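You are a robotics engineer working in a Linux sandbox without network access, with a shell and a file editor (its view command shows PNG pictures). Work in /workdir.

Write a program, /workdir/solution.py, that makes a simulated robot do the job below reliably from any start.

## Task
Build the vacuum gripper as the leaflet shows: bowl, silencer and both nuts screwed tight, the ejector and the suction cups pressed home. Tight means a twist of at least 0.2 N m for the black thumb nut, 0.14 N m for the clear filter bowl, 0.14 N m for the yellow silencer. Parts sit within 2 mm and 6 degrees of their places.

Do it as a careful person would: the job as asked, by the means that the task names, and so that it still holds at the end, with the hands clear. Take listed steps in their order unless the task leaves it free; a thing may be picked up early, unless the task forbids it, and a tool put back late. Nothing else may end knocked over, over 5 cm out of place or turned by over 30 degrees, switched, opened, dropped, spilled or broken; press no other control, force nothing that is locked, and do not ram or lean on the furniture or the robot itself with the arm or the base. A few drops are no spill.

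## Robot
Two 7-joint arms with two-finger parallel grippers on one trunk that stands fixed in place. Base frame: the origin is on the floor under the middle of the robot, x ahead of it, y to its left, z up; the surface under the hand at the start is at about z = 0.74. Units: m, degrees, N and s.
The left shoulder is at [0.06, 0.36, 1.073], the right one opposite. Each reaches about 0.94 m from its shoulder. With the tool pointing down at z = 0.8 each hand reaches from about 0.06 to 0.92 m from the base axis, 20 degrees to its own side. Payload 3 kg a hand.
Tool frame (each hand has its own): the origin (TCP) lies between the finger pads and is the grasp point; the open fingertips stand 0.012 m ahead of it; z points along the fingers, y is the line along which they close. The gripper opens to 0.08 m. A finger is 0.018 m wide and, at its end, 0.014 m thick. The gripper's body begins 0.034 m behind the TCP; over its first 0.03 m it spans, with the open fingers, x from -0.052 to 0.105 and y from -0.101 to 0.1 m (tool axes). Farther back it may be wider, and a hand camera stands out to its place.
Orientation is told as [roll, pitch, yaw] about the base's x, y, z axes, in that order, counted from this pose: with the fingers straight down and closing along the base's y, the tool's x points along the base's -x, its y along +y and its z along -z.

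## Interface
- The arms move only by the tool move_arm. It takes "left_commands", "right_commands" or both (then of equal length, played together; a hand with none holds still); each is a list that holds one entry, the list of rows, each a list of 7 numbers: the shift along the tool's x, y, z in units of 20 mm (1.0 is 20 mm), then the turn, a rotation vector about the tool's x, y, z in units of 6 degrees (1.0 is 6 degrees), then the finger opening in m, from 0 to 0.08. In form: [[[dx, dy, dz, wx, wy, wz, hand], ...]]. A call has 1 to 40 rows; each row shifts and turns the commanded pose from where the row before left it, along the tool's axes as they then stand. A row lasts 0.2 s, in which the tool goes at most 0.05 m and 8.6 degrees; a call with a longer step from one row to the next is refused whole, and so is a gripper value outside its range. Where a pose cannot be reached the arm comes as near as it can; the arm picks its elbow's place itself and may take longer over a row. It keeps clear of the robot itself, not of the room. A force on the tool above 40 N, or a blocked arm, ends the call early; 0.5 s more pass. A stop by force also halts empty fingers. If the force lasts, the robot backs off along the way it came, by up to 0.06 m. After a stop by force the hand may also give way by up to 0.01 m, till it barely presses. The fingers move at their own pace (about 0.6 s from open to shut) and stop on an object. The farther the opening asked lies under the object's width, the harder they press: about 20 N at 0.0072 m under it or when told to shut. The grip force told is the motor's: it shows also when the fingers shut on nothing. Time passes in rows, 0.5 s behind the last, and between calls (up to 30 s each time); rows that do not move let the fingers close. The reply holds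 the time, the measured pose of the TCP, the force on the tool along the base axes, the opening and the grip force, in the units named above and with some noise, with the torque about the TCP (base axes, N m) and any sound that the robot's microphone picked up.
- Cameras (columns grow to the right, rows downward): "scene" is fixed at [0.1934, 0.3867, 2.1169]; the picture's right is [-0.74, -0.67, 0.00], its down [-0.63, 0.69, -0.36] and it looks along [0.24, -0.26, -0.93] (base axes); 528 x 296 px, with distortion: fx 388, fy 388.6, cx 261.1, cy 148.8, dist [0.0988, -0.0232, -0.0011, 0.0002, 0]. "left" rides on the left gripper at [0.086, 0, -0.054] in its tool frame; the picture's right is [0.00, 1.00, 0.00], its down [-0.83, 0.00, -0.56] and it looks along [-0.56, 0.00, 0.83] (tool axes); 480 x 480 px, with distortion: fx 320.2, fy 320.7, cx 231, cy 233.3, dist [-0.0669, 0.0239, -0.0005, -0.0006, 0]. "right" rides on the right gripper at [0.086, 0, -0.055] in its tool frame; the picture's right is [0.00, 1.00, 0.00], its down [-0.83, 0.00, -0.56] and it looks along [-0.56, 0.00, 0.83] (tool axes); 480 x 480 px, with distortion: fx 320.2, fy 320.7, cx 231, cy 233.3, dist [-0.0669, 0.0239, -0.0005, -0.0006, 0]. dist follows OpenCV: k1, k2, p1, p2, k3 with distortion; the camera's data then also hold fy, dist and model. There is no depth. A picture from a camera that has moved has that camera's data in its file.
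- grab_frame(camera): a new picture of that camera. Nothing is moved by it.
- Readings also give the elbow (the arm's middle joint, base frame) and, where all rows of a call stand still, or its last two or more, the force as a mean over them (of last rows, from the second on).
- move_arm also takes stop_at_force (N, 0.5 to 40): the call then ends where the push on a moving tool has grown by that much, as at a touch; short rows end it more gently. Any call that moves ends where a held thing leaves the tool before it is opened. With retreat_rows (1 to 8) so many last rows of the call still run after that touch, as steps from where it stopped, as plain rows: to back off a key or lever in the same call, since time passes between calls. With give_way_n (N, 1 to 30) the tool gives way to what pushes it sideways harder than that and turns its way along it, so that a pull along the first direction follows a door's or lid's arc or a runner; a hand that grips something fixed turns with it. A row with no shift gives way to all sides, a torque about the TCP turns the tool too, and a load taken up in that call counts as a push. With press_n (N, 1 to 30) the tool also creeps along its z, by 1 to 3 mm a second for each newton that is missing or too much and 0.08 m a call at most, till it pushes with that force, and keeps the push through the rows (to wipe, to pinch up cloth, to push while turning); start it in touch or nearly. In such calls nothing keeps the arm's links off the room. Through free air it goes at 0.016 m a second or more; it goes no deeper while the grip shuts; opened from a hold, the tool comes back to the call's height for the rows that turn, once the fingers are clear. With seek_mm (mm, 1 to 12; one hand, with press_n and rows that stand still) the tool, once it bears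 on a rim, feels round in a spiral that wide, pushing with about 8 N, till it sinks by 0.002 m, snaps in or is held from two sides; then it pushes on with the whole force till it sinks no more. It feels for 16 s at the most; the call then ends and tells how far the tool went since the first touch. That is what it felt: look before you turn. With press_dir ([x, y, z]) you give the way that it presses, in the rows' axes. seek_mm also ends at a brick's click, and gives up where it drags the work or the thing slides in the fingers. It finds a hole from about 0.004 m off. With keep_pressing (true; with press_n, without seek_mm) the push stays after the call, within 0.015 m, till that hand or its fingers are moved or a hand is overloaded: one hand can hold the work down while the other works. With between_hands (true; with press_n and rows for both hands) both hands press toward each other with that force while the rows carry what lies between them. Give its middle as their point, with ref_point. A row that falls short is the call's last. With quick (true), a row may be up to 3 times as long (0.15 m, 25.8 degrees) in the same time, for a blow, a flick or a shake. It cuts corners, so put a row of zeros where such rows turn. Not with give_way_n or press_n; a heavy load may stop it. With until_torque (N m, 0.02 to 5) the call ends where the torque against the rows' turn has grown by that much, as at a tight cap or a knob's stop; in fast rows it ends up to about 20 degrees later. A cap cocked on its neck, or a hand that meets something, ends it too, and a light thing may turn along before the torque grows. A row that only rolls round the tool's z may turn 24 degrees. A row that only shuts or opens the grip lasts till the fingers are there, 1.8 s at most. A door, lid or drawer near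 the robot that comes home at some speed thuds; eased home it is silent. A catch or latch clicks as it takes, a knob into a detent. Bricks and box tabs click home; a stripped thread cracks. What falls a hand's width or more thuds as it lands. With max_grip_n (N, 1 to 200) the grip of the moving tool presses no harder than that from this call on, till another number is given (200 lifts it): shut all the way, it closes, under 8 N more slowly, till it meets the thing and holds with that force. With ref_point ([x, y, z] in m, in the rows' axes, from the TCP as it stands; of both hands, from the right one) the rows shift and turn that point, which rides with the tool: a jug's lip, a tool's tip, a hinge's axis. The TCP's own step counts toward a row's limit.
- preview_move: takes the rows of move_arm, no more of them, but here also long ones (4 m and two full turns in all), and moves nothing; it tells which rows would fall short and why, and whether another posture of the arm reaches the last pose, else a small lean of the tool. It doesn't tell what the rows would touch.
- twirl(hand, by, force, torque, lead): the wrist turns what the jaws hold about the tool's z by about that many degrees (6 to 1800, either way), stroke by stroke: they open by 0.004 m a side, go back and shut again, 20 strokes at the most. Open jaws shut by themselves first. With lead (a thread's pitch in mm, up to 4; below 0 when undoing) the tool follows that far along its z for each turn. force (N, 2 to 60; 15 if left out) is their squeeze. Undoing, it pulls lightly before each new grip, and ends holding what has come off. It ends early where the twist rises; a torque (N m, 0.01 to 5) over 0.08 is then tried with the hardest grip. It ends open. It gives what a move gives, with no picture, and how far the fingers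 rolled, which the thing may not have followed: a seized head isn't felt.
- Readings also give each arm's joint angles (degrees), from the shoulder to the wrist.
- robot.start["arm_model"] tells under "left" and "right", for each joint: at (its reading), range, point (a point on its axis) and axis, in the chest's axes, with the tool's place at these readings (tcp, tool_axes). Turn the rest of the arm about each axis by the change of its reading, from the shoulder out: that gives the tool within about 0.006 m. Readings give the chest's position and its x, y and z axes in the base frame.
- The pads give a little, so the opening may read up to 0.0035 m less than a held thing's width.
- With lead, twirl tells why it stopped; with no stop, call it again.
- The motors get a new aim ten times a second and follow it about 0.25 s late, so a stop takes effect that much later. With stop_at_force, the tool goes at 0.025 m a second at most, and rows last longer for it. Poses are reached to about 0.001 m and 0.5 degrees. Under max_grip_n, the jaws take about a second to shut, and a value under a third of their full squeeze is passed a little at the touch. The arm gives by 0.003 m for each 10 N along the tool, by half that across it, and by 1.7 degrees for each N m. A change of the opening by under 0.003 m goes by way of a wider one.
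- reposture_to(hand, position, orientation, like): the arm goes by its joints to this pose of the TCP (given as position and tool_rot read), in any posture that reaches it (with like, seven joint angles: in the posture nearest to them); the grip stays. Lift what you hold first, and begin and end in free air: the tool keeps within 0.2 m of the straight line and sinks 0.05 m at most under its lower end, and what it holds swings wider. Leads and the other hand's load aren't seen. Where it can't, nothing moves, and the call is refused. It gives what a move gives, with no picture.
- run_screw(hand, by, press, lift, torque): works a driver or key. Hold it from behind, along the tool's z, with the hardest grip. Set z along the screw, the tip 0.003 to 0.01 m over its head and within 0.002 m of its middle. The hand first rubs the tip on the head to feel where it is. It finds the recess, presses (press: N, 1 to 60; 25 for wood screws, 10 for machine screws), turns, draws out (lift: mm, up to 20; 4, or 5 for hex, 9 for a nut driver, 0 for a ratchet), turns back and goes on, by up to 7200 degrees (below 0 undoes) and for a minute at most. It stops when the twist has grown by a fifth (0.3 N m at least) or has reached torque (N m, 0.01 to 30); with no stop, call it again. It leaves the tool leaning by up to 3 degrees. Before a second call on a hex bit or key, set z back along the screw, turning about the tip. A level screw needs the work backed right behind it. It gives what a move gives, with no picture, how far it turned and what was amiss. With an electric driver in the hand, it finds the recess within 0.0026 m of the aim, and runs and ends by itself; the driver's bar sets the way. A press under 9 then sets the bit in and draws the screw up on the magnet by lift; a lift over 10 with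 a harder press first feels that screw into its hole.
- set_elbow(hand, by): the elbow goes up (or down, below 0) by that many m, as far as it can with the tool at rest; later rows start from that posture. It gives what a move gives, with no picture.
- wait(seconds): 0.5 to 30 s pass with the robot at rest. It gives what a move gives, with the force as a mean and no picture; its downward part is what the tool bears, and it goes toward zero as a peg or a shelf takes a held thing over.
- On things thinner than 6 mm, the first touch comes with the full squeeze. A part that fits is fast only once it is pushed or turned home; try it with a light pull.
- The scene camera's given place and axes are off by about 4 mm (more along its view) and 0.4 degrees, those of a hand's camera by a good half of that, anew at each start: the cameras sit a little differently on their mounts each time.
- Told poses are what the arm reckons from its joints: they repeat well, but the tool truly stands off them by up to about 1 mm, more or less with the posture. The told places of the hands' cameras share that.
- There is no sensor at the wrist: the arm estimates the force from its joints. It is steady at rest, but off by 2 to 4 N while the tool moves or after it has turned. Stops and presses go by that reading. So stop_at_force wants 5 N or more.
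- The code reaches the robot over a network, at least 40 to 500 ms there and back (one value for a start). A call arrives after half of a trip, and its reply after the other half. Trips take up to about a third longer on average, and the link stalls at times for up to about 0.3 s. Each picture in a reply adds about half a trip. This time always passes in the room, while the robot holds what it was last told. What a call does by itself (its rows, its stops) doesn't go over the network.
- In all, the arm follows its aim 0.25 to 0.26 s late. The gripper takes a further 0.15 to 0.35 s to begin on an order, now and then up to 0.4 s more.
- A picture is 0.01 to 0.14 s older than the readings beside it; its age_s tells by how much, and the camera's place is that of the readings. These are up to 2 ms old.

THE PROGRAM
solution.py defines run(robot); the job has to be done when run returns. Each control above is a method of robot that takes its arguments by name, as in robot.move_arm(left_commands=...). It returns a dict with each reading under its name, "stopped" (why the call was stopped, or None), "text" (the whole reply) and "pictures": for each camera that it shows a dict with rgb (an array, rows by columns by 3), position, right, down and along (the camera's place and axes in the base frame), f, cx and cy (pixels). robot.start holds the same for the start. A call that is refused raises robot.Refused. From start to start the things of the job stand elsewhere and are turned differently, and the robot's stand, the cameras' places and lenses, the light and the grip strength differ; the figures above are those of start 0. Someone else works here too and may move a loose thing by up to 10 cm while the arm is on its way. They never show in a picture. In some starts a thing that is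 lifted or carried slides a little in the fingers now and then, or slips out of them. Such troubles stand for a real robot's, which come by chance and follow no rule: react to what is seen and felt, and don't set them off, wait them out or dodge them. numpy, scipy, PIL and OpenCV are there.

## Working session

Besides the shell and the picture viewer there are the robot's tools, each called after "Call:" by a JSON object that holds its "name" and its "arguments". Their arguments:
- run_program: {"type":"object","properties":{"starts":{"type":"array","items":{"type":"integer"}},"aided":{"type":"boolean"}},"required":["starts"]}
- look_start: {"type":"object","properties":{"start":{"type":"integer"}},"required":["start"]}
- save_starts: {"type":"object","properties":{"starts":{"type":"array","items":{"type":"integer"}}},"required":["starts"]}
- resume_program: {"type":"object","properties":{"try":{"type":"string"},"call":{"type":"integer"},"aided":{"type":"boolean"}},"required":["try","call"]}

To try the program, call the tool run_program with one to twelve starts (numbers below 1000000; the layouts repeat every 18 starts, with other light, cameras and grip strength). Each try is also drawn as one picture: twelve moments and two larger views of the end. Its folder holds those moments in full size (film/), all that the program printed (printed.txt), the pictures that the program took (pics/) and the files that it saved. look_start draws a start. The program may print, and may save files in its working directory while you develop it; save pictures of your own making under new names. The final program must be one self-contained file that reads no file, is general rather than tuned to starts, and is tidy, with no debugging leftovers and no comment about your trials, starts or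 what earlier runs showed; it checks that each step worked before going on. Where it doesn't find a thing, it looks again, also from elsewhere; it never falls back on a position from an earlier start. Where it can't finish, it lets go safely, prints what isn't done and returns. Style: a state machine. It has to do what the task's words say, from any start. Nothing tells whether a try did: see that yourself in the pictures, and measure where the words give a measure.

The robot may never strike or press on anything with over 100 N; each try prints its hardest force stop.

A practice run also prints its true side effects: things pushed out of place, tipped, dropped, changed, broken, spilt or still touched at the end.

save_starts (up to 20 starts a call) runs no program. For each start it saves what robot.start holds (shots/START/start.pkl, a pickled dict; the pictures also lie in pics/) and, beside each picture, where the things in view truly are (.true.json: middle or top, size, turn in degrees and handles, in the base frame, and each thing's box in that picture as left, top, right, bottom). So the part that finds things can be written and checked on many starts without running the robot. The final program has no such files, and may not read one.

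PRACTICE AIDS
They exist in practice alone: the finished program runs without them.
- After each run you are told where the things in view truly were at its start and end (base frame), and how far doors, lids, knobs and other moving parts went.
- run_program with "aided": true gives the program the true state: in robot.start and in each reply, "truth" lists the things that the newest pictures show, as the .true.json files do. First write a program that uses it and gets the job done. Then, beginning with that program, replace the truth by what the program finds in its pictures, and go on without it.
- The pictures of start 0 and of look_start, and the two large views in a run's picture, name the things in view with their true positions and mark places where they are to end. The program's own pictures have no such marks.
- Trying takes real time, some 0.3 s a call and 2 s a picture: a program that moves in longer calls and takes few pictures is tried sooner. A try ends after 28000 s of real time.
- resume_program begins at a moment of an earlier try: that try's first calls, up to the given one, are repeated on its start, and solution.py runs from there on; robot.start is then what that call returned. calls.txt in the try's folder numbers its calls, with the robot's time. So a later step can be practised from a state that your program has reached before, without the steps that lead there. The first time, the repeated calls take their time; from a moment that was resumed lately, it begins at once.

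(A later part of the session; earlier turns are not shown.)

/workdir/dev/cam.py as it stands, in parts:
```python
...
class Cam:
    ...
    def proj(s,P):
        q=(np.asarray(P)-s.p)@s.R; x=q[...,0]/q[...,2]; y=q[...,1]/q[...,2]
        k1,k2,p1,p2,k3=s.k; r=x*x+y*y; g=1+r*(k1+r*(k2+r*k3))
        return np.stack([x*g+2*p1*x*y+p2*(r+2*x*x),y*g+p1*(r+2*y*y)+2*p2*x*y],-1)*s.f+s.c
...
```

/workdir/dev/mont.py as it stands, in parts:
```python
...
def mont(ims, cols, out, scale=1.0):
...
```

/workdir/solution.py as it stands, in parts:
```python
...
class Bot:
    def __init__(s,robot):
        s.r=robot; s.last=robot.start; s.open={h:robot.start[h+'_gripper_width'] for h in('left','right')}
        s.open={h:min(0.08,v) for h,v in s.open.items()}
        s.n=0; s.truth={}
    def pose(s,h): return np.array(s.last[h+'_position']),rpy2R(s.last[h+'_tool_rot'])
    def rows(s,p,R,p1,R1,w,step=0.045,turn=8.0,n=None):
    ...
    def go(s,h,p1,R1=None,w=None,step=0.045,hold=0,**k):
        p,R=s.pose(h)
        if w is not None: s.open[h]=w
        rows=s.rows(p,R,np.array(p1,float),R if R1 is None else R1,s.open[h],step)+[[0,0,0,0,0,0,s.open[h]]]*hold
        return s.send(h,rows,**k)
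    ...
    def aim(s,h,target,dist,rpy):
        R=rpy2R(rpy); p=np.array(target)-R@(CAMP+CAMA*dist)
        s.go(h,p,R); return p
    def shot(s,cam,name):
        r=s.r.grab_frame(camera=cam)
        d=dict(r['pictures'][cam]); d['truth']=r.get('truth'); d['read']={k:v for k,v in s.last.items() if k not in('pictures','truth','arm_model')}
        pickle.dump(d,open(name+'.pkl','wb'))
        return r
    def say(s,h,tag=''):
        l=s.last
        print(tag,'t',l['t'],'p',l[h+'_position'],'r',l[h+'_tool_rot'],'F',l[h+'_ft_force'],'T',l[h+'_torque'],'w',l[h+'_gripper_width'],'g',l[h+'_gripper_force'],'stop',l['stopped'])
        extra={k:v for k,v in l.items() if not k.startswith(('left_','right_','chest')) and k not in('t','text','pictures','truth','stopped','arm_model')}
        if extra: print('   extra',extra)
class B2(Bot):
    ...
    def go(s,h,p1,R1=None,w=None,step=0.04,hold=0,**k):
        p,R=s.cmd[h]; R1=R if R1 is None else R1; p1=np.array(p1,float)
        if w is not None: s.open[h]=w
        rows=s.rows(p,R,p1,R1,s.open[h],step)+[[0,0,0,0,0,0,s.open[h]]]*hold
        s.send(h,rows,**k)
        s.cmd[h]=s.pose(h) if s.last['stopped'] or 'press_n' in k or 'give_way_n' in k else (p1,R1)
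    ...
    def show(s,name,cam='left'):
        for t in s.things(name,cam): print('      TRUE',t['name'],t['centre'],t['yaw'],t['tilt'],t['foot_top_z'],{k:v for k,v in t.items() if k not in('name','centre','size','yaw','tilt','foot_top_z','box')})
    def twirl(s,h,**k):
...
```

View /workdir/view/a.png

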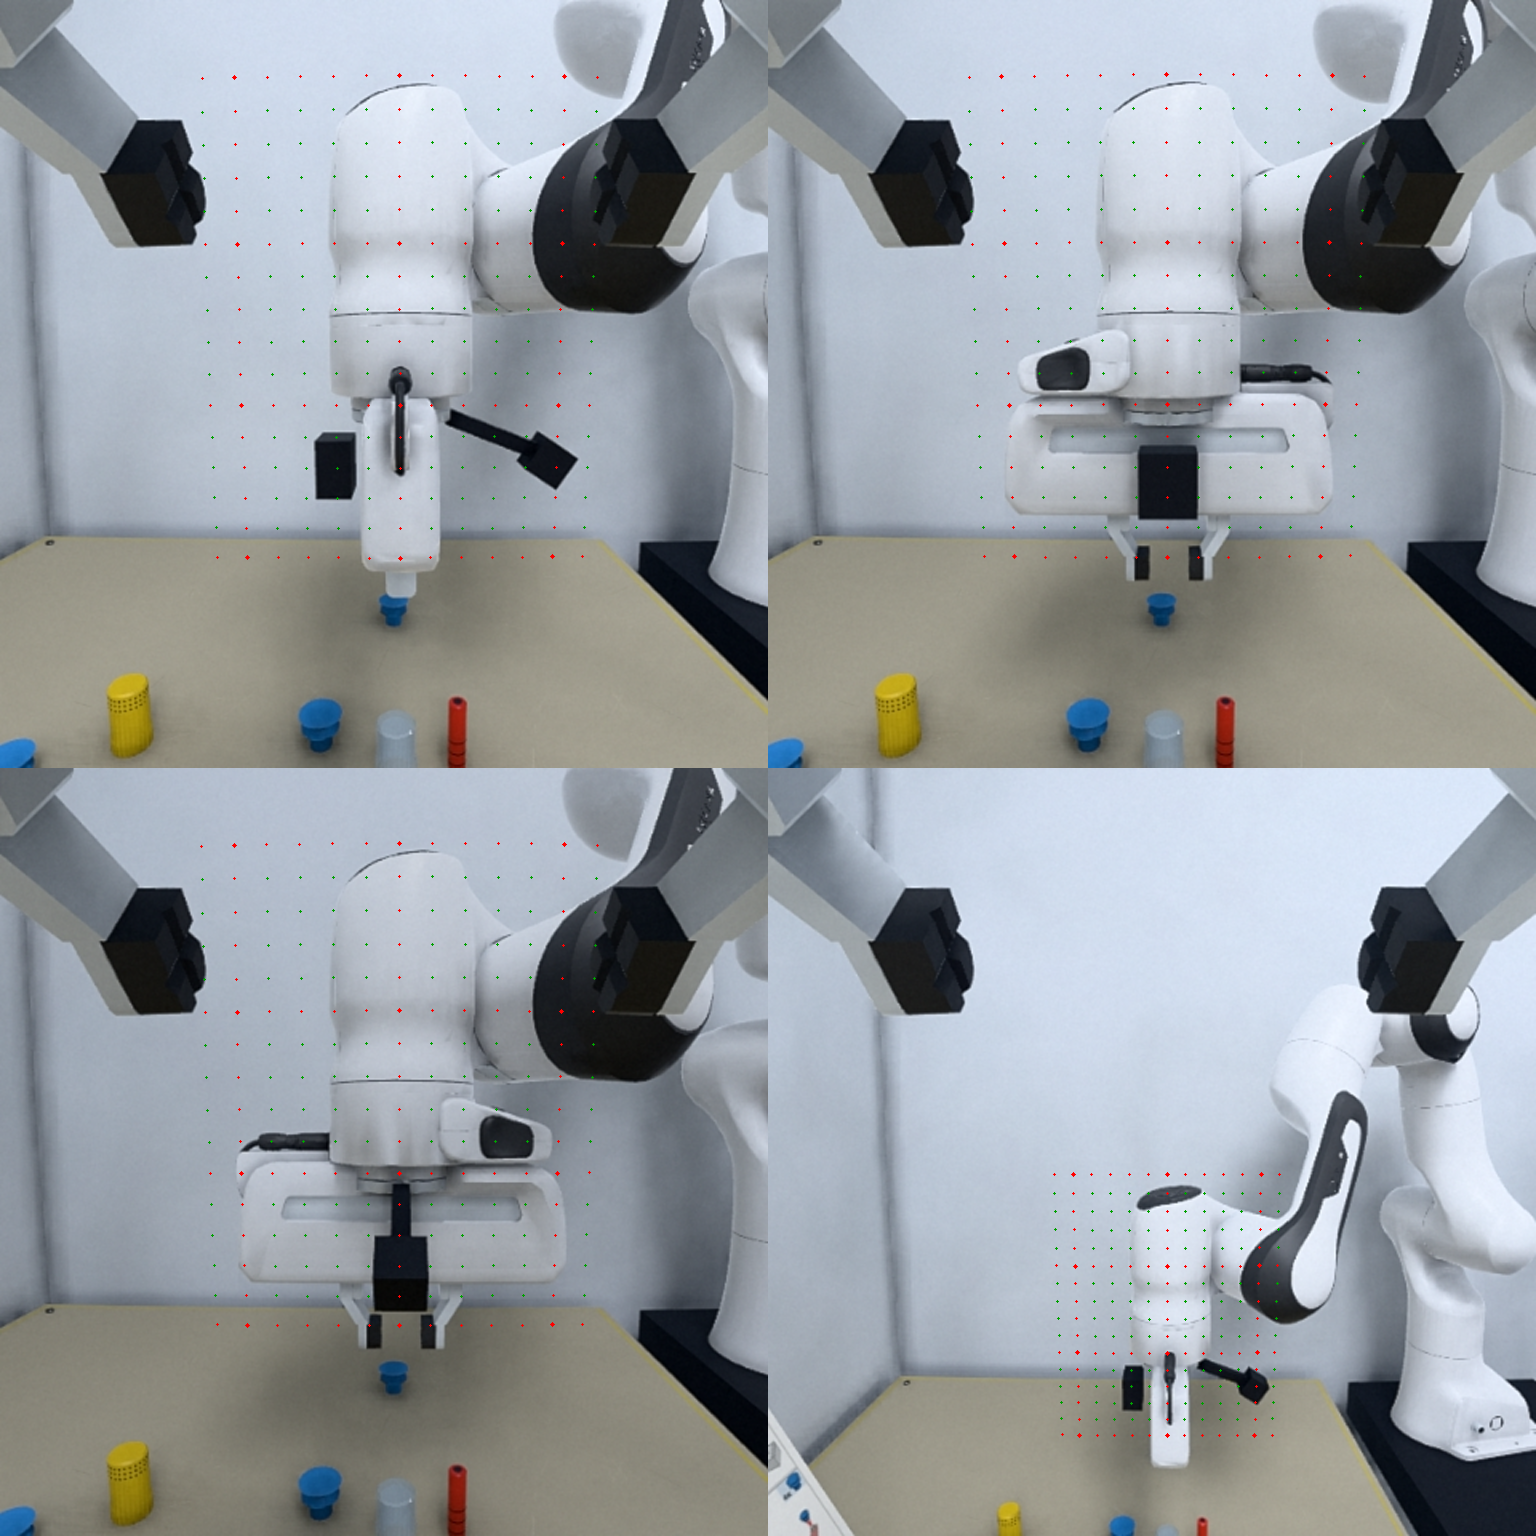

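```bash
cd /workdir && mkdir -p src && cat > src/a_geom.py <<'E'
"""Builds the vacuum gripper of the leaflet with two arms.

Lengths are in mm and angles in degrees. Places are in the base frame, but with z = 0 on the table.
"""
from dataclasses import dataclass, field, replace
from itertools import product

import cv2
import numpy as np
from scipy.spatial.transform import Rotation

TABLE_HEIGHT = 740.0
UP = np.array([0.0, 0.0, 1.0])


# ---------------------------------------------------------------- geometry

def vec(*values):
    return np.array(values, float)


def from_base(position):
    return 1000 * np.asarray(position, float) - TABLE_HEIGHT * UP


def heading(yaw):
    return vec(np.cos(np.radians(yaw)), np.sin(np.radians(yaw)), 0)


def bearing(direction):
    return np.degrees(np.arctan2(direction[1], direction[0]))


def wrap(angle, middle=0.0, period=360.0):
    return (angle - middle + period / 2) % period - period / 2 + middle


def apart(a, b):
    """Distance seen from above."""
    return np.linalg.norm(np.subtract(a[..., :2], b[..., :2]), axis=-1)


def box_distance(points, low, high):
    return np.linalg.norm(np.maximum(0, np.maximum(np.subtract(low, points), points - high)), axis=-1)


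@dataclass(frozen=True, eq=False)
class Pose:
    """A frame whose z is up until it is tilted about its own y, then turned about the vertical.

    A hand's frame sits at the TCP: x away from the camera, y along the jaws, z toward the wrist.
    A thing's frame sits in the middle of its foot, with x along its length.
    """
    at: np.ndarray
    yaw: float = 0.0
    tilt: float = 0.0

    @property
    def axes(self):
        (c, s, _), (ct, st, _) = heading(self.yaw), heading(self.tilt)
        return np.array([[c * ct, -s, c * st], [s * ct, c, s * st], [-st, 0, ct]])

    def place(self, local):
        return self.at + np.asarray(local, float) @ self.axes.T

    def local(self, points):
        return (points - self.at) @ self.axes

    def shifted(self, by):
        return replace(self, at=self.at + by)

    def at_height(self, z):
        return replace(self, at=vec(*self.at[:2], z))

    def turned(self, by):
        return replace(self, yaw=self.yaw + by)

    def toward(self, other, share):
        return Pose(self.at + share * (other.at - self.at), self.yaw + share * (other.yaw - self.yaw),
                    self.tilt + share * (other.tilt - self.tilt))

    def carrying(self, hold):
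        """Pose of a thing that sits at `hold` in this hand."""
        return Pose(self.place(hold.at), self.yaw, self.tilt + hold.tilt)

    def hand_for(self, hold):
        """Pose of the hand that has this thing at `hold`."""
        hand = Pose(self.at, self.yaw, self.tilt - hold.tilt)
        return hand.shifted(-hand.axes @ hold.at)

E
cat > src/c_arm.py <<'E'

# ---------------------------------------------------------------- arms

TOOL_AXES = np.diag([-1.0, 1.0, -1.0])      # the robot's tool axes in a hand's frame
TIP = 12.0                                  # the fingertips stand this far under the TCP
PAD = 4.0                                   # the middle of the pads does
HAND_BOXES = (((-19, -102, 33), (19, 102, 147)),    # palm
              ((27, -17, 43), (52, 17, 82)),        # box on its back
              ((-106, -17, 46), (-28, 17, 98)),     # camera
              ((-44, -44, 92), (44, 44, 295)))      # wrist
ARM_SPAN = 700.0                            # shoulder to wrist, with the elbow still a little bent
SQUEEZE = 30                                # N


class Blocked(Exception):
    """A move was ended early, by a force or by a thing leaving the fingers."""


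def hand_boxes(opening):
    """The room that a hand takes up, in its own frame."""
    half, boxes = opening / 2, list(HAND_BOXES)
    for inner, outer, low, high in ((0, 15, -TIP, 6), (4, 21, 6, 16), (10, 27, 16, 33)):
        boxes.append(((-10, half + inner, low), (10, half + outer, high)))
        boxes.append(((-10, -half - outer, low), (10, -half - inner, high)))
    return boxes


class Arm:
    """One arm: keeps its commanded pose and turns paths into rows."""

    def __init__(self, robot, side):
        self.robot, self.side = robot, side
        self.sign = 1 if side == "left" else -1
        start = robot.start
        shoulder = np.array(start["arm_model"][side]["point"][1]) @ np.array(start["chest axes"])
        self.shoulder = from_base(start["chest position"] + shoulder)
        self.rest = Pose(vec(400, self.sign * 500, 240))
        self.reply = start
        self.opening = min(80.0, self.width)
        self.aim = self.aim_axes = None
        self.adopt_reading()

    def reading(self, name):
        return np.array(self.reply[f"{self.side}_{name}"], float)

    @property
    def at(self):
        return from_base(self.reading("position"))

    @property
    def axes(self):
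        return Rotation.from_euler("xyz", self.reading("tool_rot"), degrees=True).as_matrix()

    @property
    def pose(self):
        _, tilt, yaw = self.reading("tool_rot")
        return self.unwound(Pose(self.at, yaw, tilt))

    @property
    def width(self):
        return 1000 * float(self.reading("gripper_width"))

    @property
    def force(self):
        return self.reading("ft_force")

    @property
    def twist(self):
        return self.reading("torque")[2]

    def heard(self, *sounds):
        return any(sound in str(self.reply.get("heard", "")) for sound in sounds)

    def adopt_reading(self):
        self.aim, self.aim_axes = self.pose, self.axes

    def outward(self, at):
        """Yaw of the line from the shoulder to a place."""
        return bearing(at - self.shoulder)

    def wrist_turn(self, pose):
        """How far the last joint stands from the middle of its range."""
        return wrap(pose.yaw - self.outward(pose.at) + 45 * self.sign)

    def unwound(self, pose):
        """The same pose, its yaw counted the way round that the wrist can go."""
        return replace(pose, yaw=wrap(pose.yaw, self.outward(pose.at) - 45 * self.sign))

    def stretch(self, pose):
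        """Distance from the shoulder to the wrist joint."""
        x, y, z = pose.local(self.shoulder)
        return np.hypot(np.hypot(x, y) - 88, z - 207)

    def reaches(self, pose, spare=0.0):
        return 250 <= self.stretch(pose) <= ARM_SPAN - spare and abs(self.wrist_turn(pose)) <= 145

    def row(self, pose):
        """The row that takes the commanded pose to `pose`."""
        before, after = self.aim_axes @ TOOL_AXES, pose.axes @ TOOL_AXES
        shift = (pose.at - self.aim.at) @ before / 20
        spin = Rotation.from_matrix(before.T @ after).as_rotvec(degrees=True) / 6
        self.aim, self.aim_axes = pose, pose.axes
        return [round(float(value), 6) for value in (*shift, *spin, self.opening / 1000)]

    def line(self, goal, step=36.0, swing=8.0):
        """Rows along a straight line, none longer than `step` mm and `swing` degrees."""
        start = self.aim
        turn = np.hypot(goal.yaw - start.yaw, goal.tilt - start.tilt)
        count = max(1, int(np.ceil(max(np.linalg.norm(goal.at - start.at) / step, turn / swing))))
        return [self.row(start.toward(goal, (i + 1) / count)) for i in range(count)]

    def roll(self, by):
        return self.line(self.aim.turned(by), swing=22)

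    def still(self, count=1):
        return [self.row(self.aim) for _ in range(count)]

    def jaws(self, opening):
        self.opening = opening
        return self.still()

    def play(self, rows, **options):
        for first in range(0, len(rows), 40):
            commands = {f"{self.side}_commands": [rows[first:first + 40]]}
            self.reply = self.robot.move_arm(**commands, **options)
            if self.reply["stopped"]:
                self.adopt_reading()
                raise Blocked(self.reply["stopped"])

    def move(self, *goals, step=36.0, settle=0):
        rows = [row for goal in goals for row in self.line(self.unwound(goal), step)]
        self.play(rows + self.still(settle))

    def centre(self, goal, step=12.0):
        """Goes to a pose in free air and trims away what the joints' friction leaves over."""
        self.move(goal, step=step, settle=1)
        for _ in range(4):
            miss = (goal.at - self.at) * (1, 1, 0)
            if np.linalg.norm(miss) < 0.35:
                break
            self.move(self.aim.shifted(0.8 * miss), settle=1)
        self.aim = replace(self.aim, at=self.at)

    def lower(self, z, force=8.0, step=1.5):
        """Goes straight down to a height or to a touch; tells whether it touched."""
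        goal = self.aim.at_height(z)
        try:
            self.play(self.line(goal, step), stop_at_force=force)
        except Blocked:
            self.aim, self.aim_axes = goal.at_height(self.at[2]), goal.axes
            return True
        return False

    def open(self, opening):
        self.play(self.jaws(opening))

    def shut(self):
        self.play(self.jaws(0), max_grip_n=SQUEEZE)

E
cat > dev/exp1.py <<'E'
import pickle
KINDS={ # name: dia, height, grasp h, entry, rest, seat
 'filter':('element',12,48,44,38,12),'bowl':('bowl',26,36,32,60,35),'ejector':('ejector',12,48,44,38,12),'silencer':('silencer',26,46,40,60,35),
 'bar':('bar',20,27,15,53,30),'nut':('nut',25,16,15,53,46),'cup':('cup',30,24,17,57,47),'body':('body',40,53,22,0,0)}
def block(pose,a,b,h,z0=0):
    g=lambda l,u:np.linspace(l,u,int((u-l)/6)+2)
    return pose.place(list(product(g(-a/2,a/2),g(-b/2,b/2),g(z0,h)[-2:])))
class Exp:
    def __init__(s,robot):
        s.r=robot; s.L=Arm(robot,'left'); s.R=Arm(robot,'right'); s.n=0; s.world=[]
    def other(s,a): return s.R if a is s.L else s.L
    def shot(s,a,tag,cam=None,**extra):
        r=s.r.grab_frame(camera=a.side); d=dict(r['pictures'][a.side]); d['truth']=r['truth']; d['side']=a.side; d.update(extra)
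        d['read']={k:v for k,v in a.reply.items() if k not in('pictures','truth','arm_model')}
        pickle.dump(d,open('%03d_%s.pkl'%(s.n,tag),'wb')); s.n+=1
        return r['truth']
    def pose(s,t):
        y=t['yaw']+(90 if 'bar' in t['name'] else 0)
        return Pose(vec(*(1000*np.array(t['centre'][:2])),0),y)
    def near(s,tr,name,at): return min((t for t in tr if name in t['name']),key=lambda t:np.linalg.norm(from_base(t['centre'])-at))
    def cloud(s,t):
        p=s.pose(t); n=t['name']; a,b,h=np.array(t['size'])*1000
        if 'leaf' in n: return p.place([(x,-97+z*.51,z) for x in range(-210,211,10) for z in range(0,266,10)])
        if 'bar' in n: return block(p,140,20,27)
        if 'body' in n: return np.vstack([block(p,184,40,76 if s.built>1 else 60),block(p,120,96,6)]+[block(p.shifted(p.axes[:,0]*x),30,150,71) for x in(-76,76) if s.built>4])
        return block(p,a,b,h)
    def log(s,a,tag,name=None):
        x=''
        if name:
            try:
                t=s.near(a.reply['truth'],name,a.at); B=s.near(a.reply['truth'],'body',a.at)
                x='| %s rel %s foot %.0f yaw %d tilt %d body %s %d t%d'%(name,s.pose(B).local(from_base(t['centre']))[:2].round(1),t['foot_top_z'][0]*1000-740,wrap(t['yaw']-B['yaw']),t['tilt'],B['centre'][:2],B['yaw'],B['tilt'])
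            except ValueError: pass
        print(tag,a.side[0],a.reply['t'],a.at.round(1),'F',a.force,'Tz',a.twist,'w %.1f g %.0f'%(a.width,a.reading('gripper_force')),a.reply.get('heard',''),x)
    def plan(s,t,kind):
        _,d,h,gh,*_=KINDS[kind]; p=s.pose(t)
        pts=np.vstack([s.cloud(u) for u in s.world if u is not t]); pts=pts[apart(pts,p.at)<200]
        best=None
        for a in(s.L,s.R):
            for yaw in ((p.yaw,p.yaw+180) if kind in('bar','body') else range(0,360,15)):
                for tilt in(0,-6,-12,-18,-24,-30):
                    for off in((35,-35) if kind=='bar' else (0,)):
                        hand=Pose(p.at+heading(yaw)*off+UP*(gh-PAD+abs(tilt)*.08),yaw,tilt); hand=a.unwound(hand.shifted(hand.axes[:,2]*PAD))
                        if not a.reaches(hand): continue
                        q=hand.local(pts); room=min(box_distance(q,*b).min(initial=99) for b in hand_boxes(d+16))
                        cost=abs(tilt)*3+abs(wrap(yaw-a.outward(p.at)+a.sign*20))*.1+a.stretch(hand)*.03+max(0,12-room)**2+(off<0)*10
                        if best is None or cost<best[0]: best=(cost,a,hand,room)
        print('PLAN',kind,best[1].side,best[2].at.round(),best[2].yaw,best[2].tilt,'room',round(best[3]))
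        return best[1:3]
    def park(s,a):
        if apart(a.aim.at,a.rest.at)>5: a.move(a.aim.at_height(max(a.aim.at[2],150)),a.rest)
    def pick(s,kind):
        name,d,h,gh,*_=KINDS[kind]; t=[t for t in s.world if name in t['name']][0]
        for tries in range(4):
            a,hand=s.plan(t,kind); s.park(s.other(a)); a.opening=d+16
            side=-70*np.sign(a.wrist_turn(hand)) if hand.tilt==0 else 0
            a.move(a.aim.at_height(max(140,a.aim.at[2])),hand.at_height(140).turned(side),settle=3)
            tr=s.shot(a,kind+'_far')
            a.move(hand.at_height(140),hand.at_height(85),settle=3)
            tr=s.shot(a,kind+'_near')
            u=s.near(tr,name,from_base(t['centre'])); moved=np.linalg.norm(np.subtract(u['centre'],t['centre']))>.004; 
            if moved: print('MOVED',t['centre'],u['centre'],u['tilt'])
            t.update(u)
            if not moved: break
        a.centre(hand); a.shut(); s.log(a,'grip')
        hold=Pose(a.pose.local(s.pose(t).at)*(1,0,1),0,-hand.tilt)
        s.shot(a,kind+'_grip')
        if kind!='body': s.world.remove(t)
        return a,hold
    def look_body(s,a,tag):
        tr=s.shot(a,tag); s.bt.update(s.near(tr,'body',a.at)); s.body=s.pose(s.bt); return tr
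    def workyaw(s,a): return wrap(s.body.yaw,-90*a.sign,180)
    def place_body(s):
        pts=[(s.cloud(u),10 if 'stand' in u['name'] else 25) for u in s.world if u is not s.bt]; best=None
        cands=sorted((apart(vec(x,y),s.body.at)+abs(wrap(yaw-s.body.yaw,0,180))+.5*abs(yaw-90),x,y,yaw) for x in range(340,660,10) for y in range(-200,200,10) for yaw in range(70,111,10))
        for c,x,y,yaw in cands:
            p=Pose(vec(x,y,0),wrap(yaw,s.body.yaw,180))
            if all(a.stretch(Pose(p.place((i*76,j*60,60))))<690 for a in(s.L,s.R) for i in(-1,1) for j in(-1,1)) and all(box_distance(p.local(q)[:,:2],(-92,-75),(92,75)).min()>m for q,m in pts): break
        print('BODY to',p.at,p.yaw)
        a,hold=s.pick('body'); g=Pose(p.at,a.aim.yaw+p.yaw-s.body.yaw).hand_for(hold)
        a.move(a.aim.shifted(UP*64),g.shifted(UP*64),g.shifted(UP*8),step=20); a.move(g,step=3); s.log(a,'body down','body'); a.open(56); a.move(g.at_height(120),settle=3); s.look_body(a,'body_placed')
    def insert(s,kind,x,y=0):
        name,d,h,gh,entry,rest=KINDS[kind]
        a,hold=s.pick(kind)
        def goal(z):
            yaw=s.workyaw(a)
            if kind=='bar': yaw=wrap(s.body.yaw+90,0,180)
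            if kind=='cup': yaw=-a.sign*30 
            return Pose(s.body.place((x,y,z)),yaw).hand_for(hold)
        a.move(a.aim.shifted(UP*92),goal(92),step=30,settle=3); tr=s.look_body(a,kind+'_high')
        a.move(goal(entry+12),step=15,settle=3); tr=s.look_body(a,kind+'_hover'); s.log(a,'hover',name)
        t=s.near(tr,name,a.at); print('   in-hand change',(a.pose.local(vec(*np.array(t['centre'][:2])*1000,t['foot_top_z'][0]*1000-740))-hold.at).round(1),t['tilt'])
        a.centre(goal(entry+3),step=4); s.log(a,'entry',name)
        end=goal(rest).at[2]
        if kind!='cup': a.lower(end-3); s.log(a,'lowered %.1f'%(a.at[2]-end),name)
        if kind in('cup','ejector'):
            p0=a.aim; f0=a.force[2]
            for i in range(20):
                z=a.aim.at[2]-2; lag=max(0,a.at[2]-z-1)
                a.move(p0.at_height(z).shifted(-heading(a.outward(a.at))*0.35*lag)); s.log(a,'  press %.1f'%(a.at[2]-end),name)
                if a.force[2]>25 or a.heard('snap','click') or a.at[2]<end-3: break
            a.move(p0.at_height(a.at[2]))
        a.open(a.width+9); a.move(a.aim.at_height(105),step=15,settle=3); s.look_body(a,kind+'_done'); s.log(a,'done',name)
        return a
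    def screw(s,kind,x,pitch,turns,half):
        name,d,h,gh,entry,rest=KINDS[kind]
        a=s.L if s.body.place((x,0,0))[1]>s.body.at[1] else s.R; o=s.other(a)
        out=lambda arm:-heading(s.workyaw(arm))
        def stud(): 
            p=Pose(s.body.place((-np.sign(x)*76,0,50)),s.workyaw(o),-25); return p.shifted(p.axes[:,2]*8)
        if apart(a.aim.at,s.body.at)<250: a.move(a.aim.at_height(130),Pose(s.body.at+out(a)*150+UP*130,s.workyaw(a)))
        o.opening=40; o.move(o.aim.at_height(max(130,o.aim.at[2])),stud().at_height(130),stud().at_height(100),settle=3); s.look_body(o,'holder')
        o.centre(stud()); o.shut(); s.log(o,'hold',name)
        top=Pose(s.body.place((x,0,rest+gh)),s.workyaw(a)); a.opening=34
        a.move(top.at_height(130),top.at_height(105),settle=3); s.look_body(a,'turner')
        top=Pose(s.body.place((x,0,rest+gh)),s.workyaw(a))
        a.centre(top); top=a.aim; a.play(a.roll(half)); n=int(turns*360/(2*half))+7
        for i in range(n):
            z=top.at[2]-min(pitch*turns,pitch*i*2*half/360)
            rows=[] if i==0 else a.jaws(34)+a.line(a.aim.at_height(z))+a.roll(2*half)
            rows+=a.jaws(0)+a.line(a.aim.shifted(-UP*1.5))+a.roll(-2*half)
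            a.play(rows); o.reply=a.reply; s.log(a,'  s%d hF %.1f'%(i,np.cross(out(o),o.force)[2]),name)
        a.play(a.jaws(34)+a.roll(half)); a.move(top.at_height(105),settle=2); s.look_body(a,kind+'_screwed'); a.move(top.at_height(130).shifted(out(a)*120))
        o.open(40); o.move(o.aim.at_height(130)); s.log(a,'screwed',name)
    def run(s):
        s.built=0
        for x,pitch,yl,yr in [(620,5,200,-300),(620,5,480,-50),(360,12,170,-300),(360,12,420,-50)]:
            for a,y in((s.L,yl),(s.R,yr)) if yl>300 else ((s.R,yr),(s.L,yl)):
                a.move(Pose(vec(x+80,y,285),0,pitch))
                for t in s.r.grab_frame(camera=a.side)['truth']+s.r.start['truth']:
                    if not any(t['name']==u['name'] and np.linalg.norm(np.subtract(t['centre'],u['centre']))<0.01 for u in s.world): s.world.append(t)
        print('world',len(s.world)); s.bt=s.near(s.world,'body',UP); s.body=s.pose(s.bt)
        s.place_body()
        steps=[('filter',-24,0),('bowl',-24,0),('ejector',24,0),('silencer',24,0),('bar',-76,0),('bar',76,0),('nut',-76,0),('nut',76,0)]+[('cup',x,y) for x in(-76,76) for y in(-60,60)]
        for kind,x,y in steps:
            s.insert(kind,x,y); s.built+=1
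            if kind in('bowl','silencer'): s.screw(kind,x,1.6,3.1,42)
            if kind=='nut': s.screw(kind,x,1,6.3,54)
        for a in (s.L,s.R): s.park(a)
def run(robot):
    e=Exp(robot)
    try: e.run()
    except Blocked as x:
        print('BLOCKED',x)
        for a in(e.L,e.R): e.log(a,'at'); e.shot(a,'blocked')
    print('\n'*2500)
E
cat src/a_geom.py src/c_arm.py dev/exp1.py > solution.py
```

```text
(no output)
```

Call:
{"name": "run_program", "arguments": {"starts": [36], "aided": true}}

```text
start 36: the program ran to its end; ended at 23 s after 19 calls; force stops 1, the hardest at 40 N; side effects: none; picture: runs/016_start36/film.png
truly, at the start (base frame, m): silver gripper body middle [0.589, 0.185, 0.766], turned -89.0 degrees; red cross bar middle [0.542, 0.331, 0.753], turned 78.0 degrees; red cross bar middle [0.679, 0.443, 0.753], turned -176.0 degrees; white filter element middle [0.485, 0.147, 0.764], turned 67.0 degrees; black thumb nut middle [0.606, 0.461, 0.748], turned 112.0 degrees; black thumb nut middle [0.354, 0.236, 0.748], turned -39.0 degrees; blue suction cup middle [0.508, -0.289, 0.752], turned 179.0 degrees; blue suction cup middle [0.696, 0.26, 0.752], turned -85.0 degrees; blue suction cup middle [0.747, -0.082, 0.752], turned 41.0 degrees; blue suction cup middle [0.557, -0.127, 0.752], turned -106.0 degrees; red ejector cartridge middle [0.463, -0.108, 0.764], turned 88.0 degrees; clear filter bowl middle [0.503, -0.104, 0.758], turned -110.0 degrees; yellow silencer middle [0.69, -0.124, 0.763], turned -147.0 degrees; leaflet middle [0.881, 0.168, 0.873], turned -92.0 degrees; black cartridge stand middle [0.555, -0.01, 0.749], turned -90.0 degrees
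truly, at the end (base frame, m): silver gripper body middle [0.589, 0.185, 0.766], turned -89.0 degrees; red cross bar middle [0.542, 0.331, 0.753], turned 78.0 degrees; red cross bar middle [0.679, 0.443, 0.753], turned -176.0 degrees; white filter element middle [0.485, 0.147, 0.764], turned 67.0 degrees; black thumb nut middle [0.606, 0.461, 0.748], turned 112.0 degrees; black thumb nut middle [0.354, 0.236, 0.748], turned -39.0 degrees; blue suction cup middle [0.508, -0.289, 0.752], turned 179.0 degrees; blue suction cup middle [0.696, 0.26, 0.752], turned -85.0 degrees; blue suction cup middle [0.747, -0.082, 0.752], turned 41.0 degrees; blue suction cup middle [0.557, -0.127, 0.752], turned -106.0 degrees; red ejector cartridge middle [0.463, -0.108, 0.764], turned 88.0 degrees; clear filter bowl middle [0.503, -0.104, 0.758], turned -110.0 degrees; yellow silencer middle [0.69, -0.124, 0.763], turned -147.0 degrees
```

```bash
cd /workdir && grep -v '^$' runs/016_start36/printed.txt | sed 's/  */ /g' | cut -c1-200 | head -100
```

```text
world 15
BODY to [370. 100. 0.] -90.0
PLAN body left [589. 185. 22.] -89.0 0 room 13
BLOCKED stopped in row 14 (right hand): the force on the tool passed its limit at 40 N (the readings are from after the stop); the commanded pose is now the measured one
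at l 16.0 [440.6 420.9 284.7] F [ 0.9 -0.9 -0.7] Tz -0.01 w 80.0 g 0 
at r 22.4 [ 403.6 -449.4 245.1] F [ 2.6 3.5 -0.5] Tz 0.08 w 80.0 g 0 
```

```bash
cd /workdir && ls runs/016_start36 runs/016_start36/film; python -c "
import pickle,sys,numpy as np,cv2,glob
sys.path.insert(0,'dev'); from mont import mont
ims=[np.ascontiguousarray(pickle.load(open('runs/016_start36/001_blocked.pkl','rb'))['rgb'][::-1,::-1,::-1])]
ims+=[cv2.imread(f) for f in sorted(glob.glob('runs/016_start36/film/*'))[-3:]]
mont(ims,2,'view/a.png',0.8)
ims=[]
for s in range(18,36):
    d=glob.glob(f'runs/01[34]_start{s}')[0]
    for n in ('s1l','s3r'): ims.append(np.ascontiguousarray(pickle.load(open(f'{d}/{n}.pkl','rb'))['rgb'][::-1,::-1,::-1]))
mont(ims,6,'view/b.png',0.5)
"
```

```text
runs/016_start36:
000_blocked.pkl
001_blocked.pkl
calls.txt
film
film.png
pics
printed.txt
solution.py

runs/016_start36/film:
00_0s.png
01_0s.png
02_6s.png
03_6s.png
04_11s.png
05_11s.png
06_16s.png
07_16s.png
08_22s.png
09_22s.png
10_23s.png
11_23s.png
```

View /workdir/view/a.png

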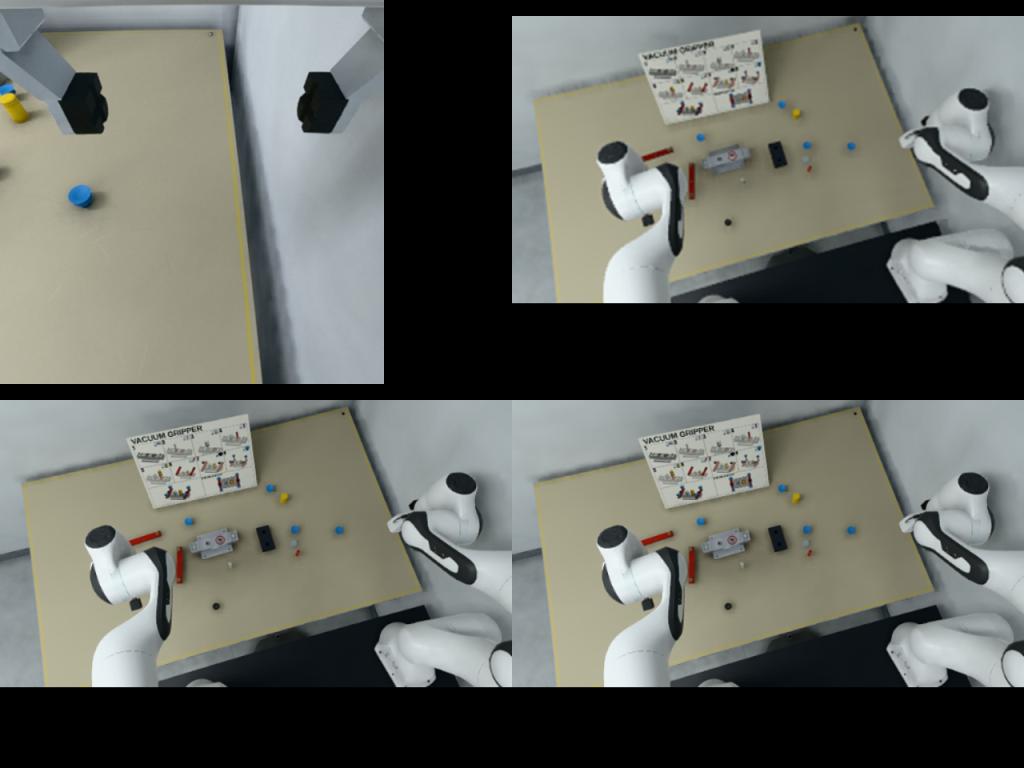

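View /workdir/view/b.png

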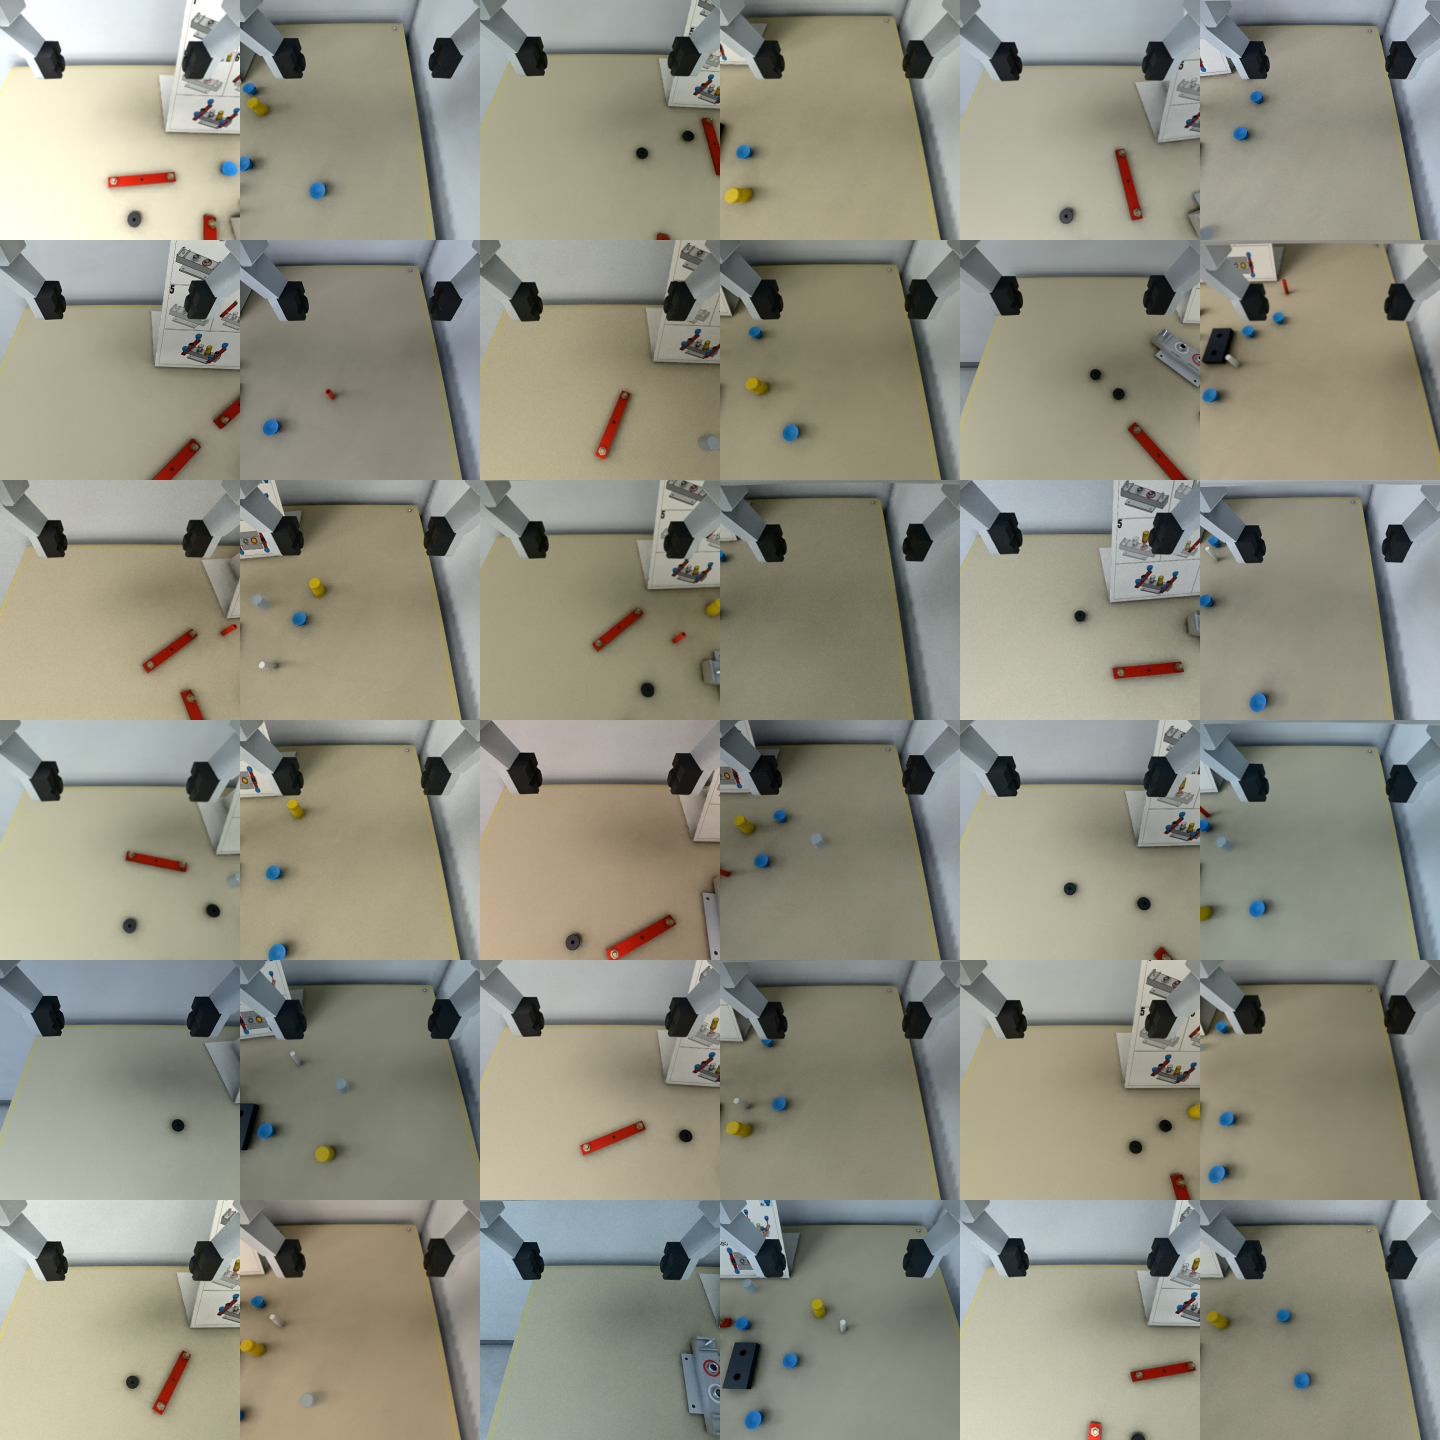

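```bash
cd /workdir && cat > /tmp/h.py <<'E'
import pickle,sys,numpy as np,cv2,glob
sys.path.insert(0,'dev'); from mont import mont; from cam import Cam
xs=np.arange(1.3,0.1,-0.005); ys=np.arange(0.9,-0.8,-0.005)
G=np.stack([*np.meshgrid(xs,ys,indexing='ij'),np.full((len(xs),len(ys)),0.74)],-1)
ims=[]
for s in range(18,36):
    d=glob.glob(f'runs/01[34]_start{s}')[0]; W=[]
    for f in glob.glob(d+'/s*.pkl'):
        c=Cam(pickle.load(open(f,'rb'))); uv=c.proj(G).astype(np.float32)
        w=cv2.remap(c.rgb.astype(np.float32),uv,None,cv2.INTER_LINEAR,borderValue=(np.nan,)*3)
        w[((uv[...,1]>310)&(abs(uv[...,0]-235)>80))|(uv[...,1]>465)|((G-c.p)@c.R[:,2]<0.1)]=np.nan; W.append(w)
    im=np.nan_to_num(np.nanmedian(W,0)).astype(np.uint8)[:,:,::-1].copy()
    for y in(-0.6,-0.5,0,0.7): im[::3,int(round((0.9-y)/.005))]=(0,0,255)
    for x in(0.2,1.0): im[int(round((1.3-x)/.005)),::3]=(0,0,255)
    ims.append(im)
mont(ims,4,'view/a.png')
E
python /tmp/h.py 2>/dev/null; sed -i 's/self.rest = Pose(vec(400, self.sign \* 500, 240))/self.rest = Pose(vec(380, 480 if side == "left" else -390, 240))/' src/c_arm.py; cat src/a_geom.py src/c_arm.py dev/exp1.py > solution.py
```

```text
(no output)
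```

View /workdir/view/a.png

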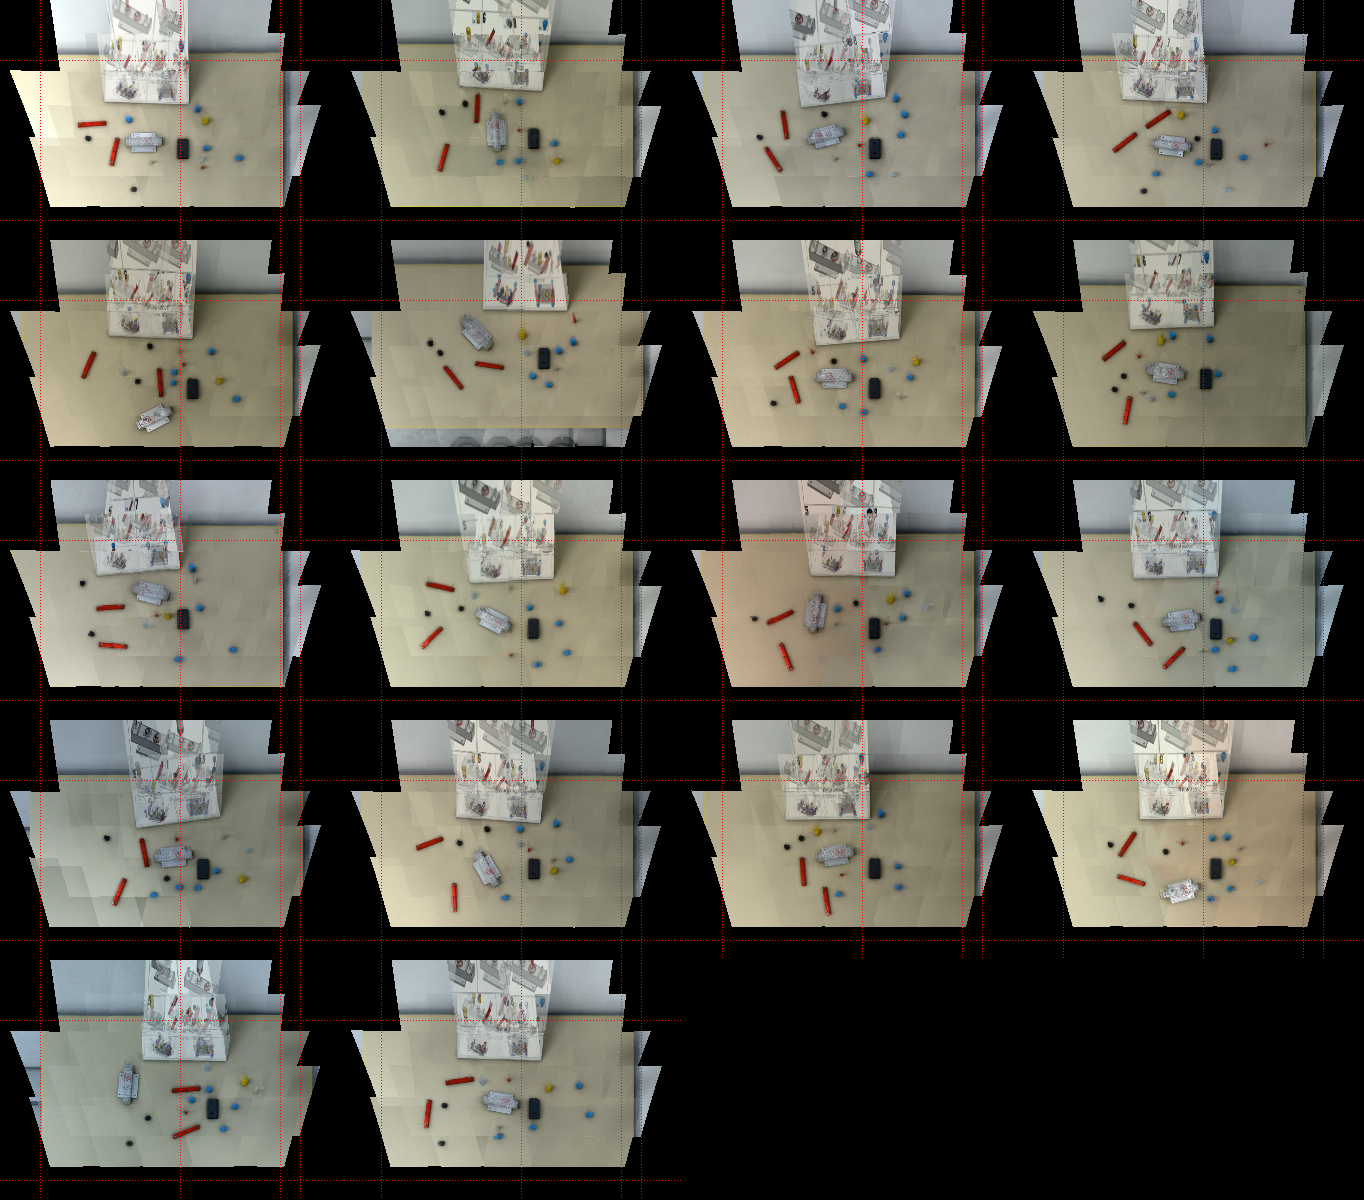

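Call:
{"name": "run_program", "arguments": {"starts": [36], "aided": true}}

```text
start 36: the program ran to its end; ended at 777 s after 363 calls; force stops 1, the hardest at 40 N; side effects: grip nut is still touched; grip bar is still touched; grip nut is still touched; picture: runs/017_start36/film.png
truly, at the start (base frame, m): silver gripper body middle [0.589, 0.185, 0.766], turned -89.0 degrees; red cross bar middle [0.542, 0.331, 0.753], turned 78.0 degrees; red cross bar middle [0.679, 0.443, 0.753], turned -176.0 degrees; white filter element middle [0.485, 0.147, 0.764], turned 67.0 degrees; black thumb nut middle [0.606, 0.461, 0.748], turned 112.0 degrees; black thumb nut middle [0.354, 0.236, 0.748], turned -39.0 degrees; blue suction cup middle [0.508, -0.289, 0.752], turned 179.0 degrees; blue suction cup middle [0.696, 0.26, 0.752], turned -85.0 degrees; blue suction cup middle [0.747, -0.082, 0.752], turned 41.0 degrees; blue suction cup middle [0.557, -0.127, 0.752], turned -106.0 degrees; red ejector cartridge middle [0.463, -0.108, 0.764], turned 88.0 degrees; clear filter bowl middle [0.503, -0.104, 0.758], turned -110.0 degrees; yellow silencer middle [0.69, -0.124, 0.763], turned -147.0 degrees; leaflet middle [0.881, 0.168, 0.873], turned -92.0 degrees; black cartridge stand middle [0.555, -0.01, 0.749], turned -90.0 degrees
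truly, at the end (base frame, m): silver gripper body middle [0.37, 0.098, 0.767], turned -92.0 degrees; red cross bar middle [0.373, 0.174, 0.783], turned 89.0 degrees; red cross bar middle [0.369, 0.022, 0.783], turned -91.0 degrees; white filter element middle [0.371, 0.122, 0.776], turned 37.0 degrees; black thumb nut middle [0.372, 0.174, 0.788], turned -14.0 degrees; black thumb nut middle [0.368, 0.022, 0.788], turned -59.0 degrees; blue suction cup middle [0.508, -0.289, 0.752], turned 179.0 degrees; blue suction cup middle [0.696, 0.26, 0.752], turned -85.0 degrees; blue suction cup middle [0.747, -0.082, 0.752], turned 41.0 degrees; blue suction cup middle [0.557, -0.127, 0.752], turned -106.0 degrees; clear filter bowl middle [0.371, 0.122, 0.788], turned -37.0 degrees; yellow silencer middle [0.37, 0.074, 0.798], turned -101.0 degrees; black cartridge stand middle [0.555, -0.01, 0.749], turned -90.0 degrees
```

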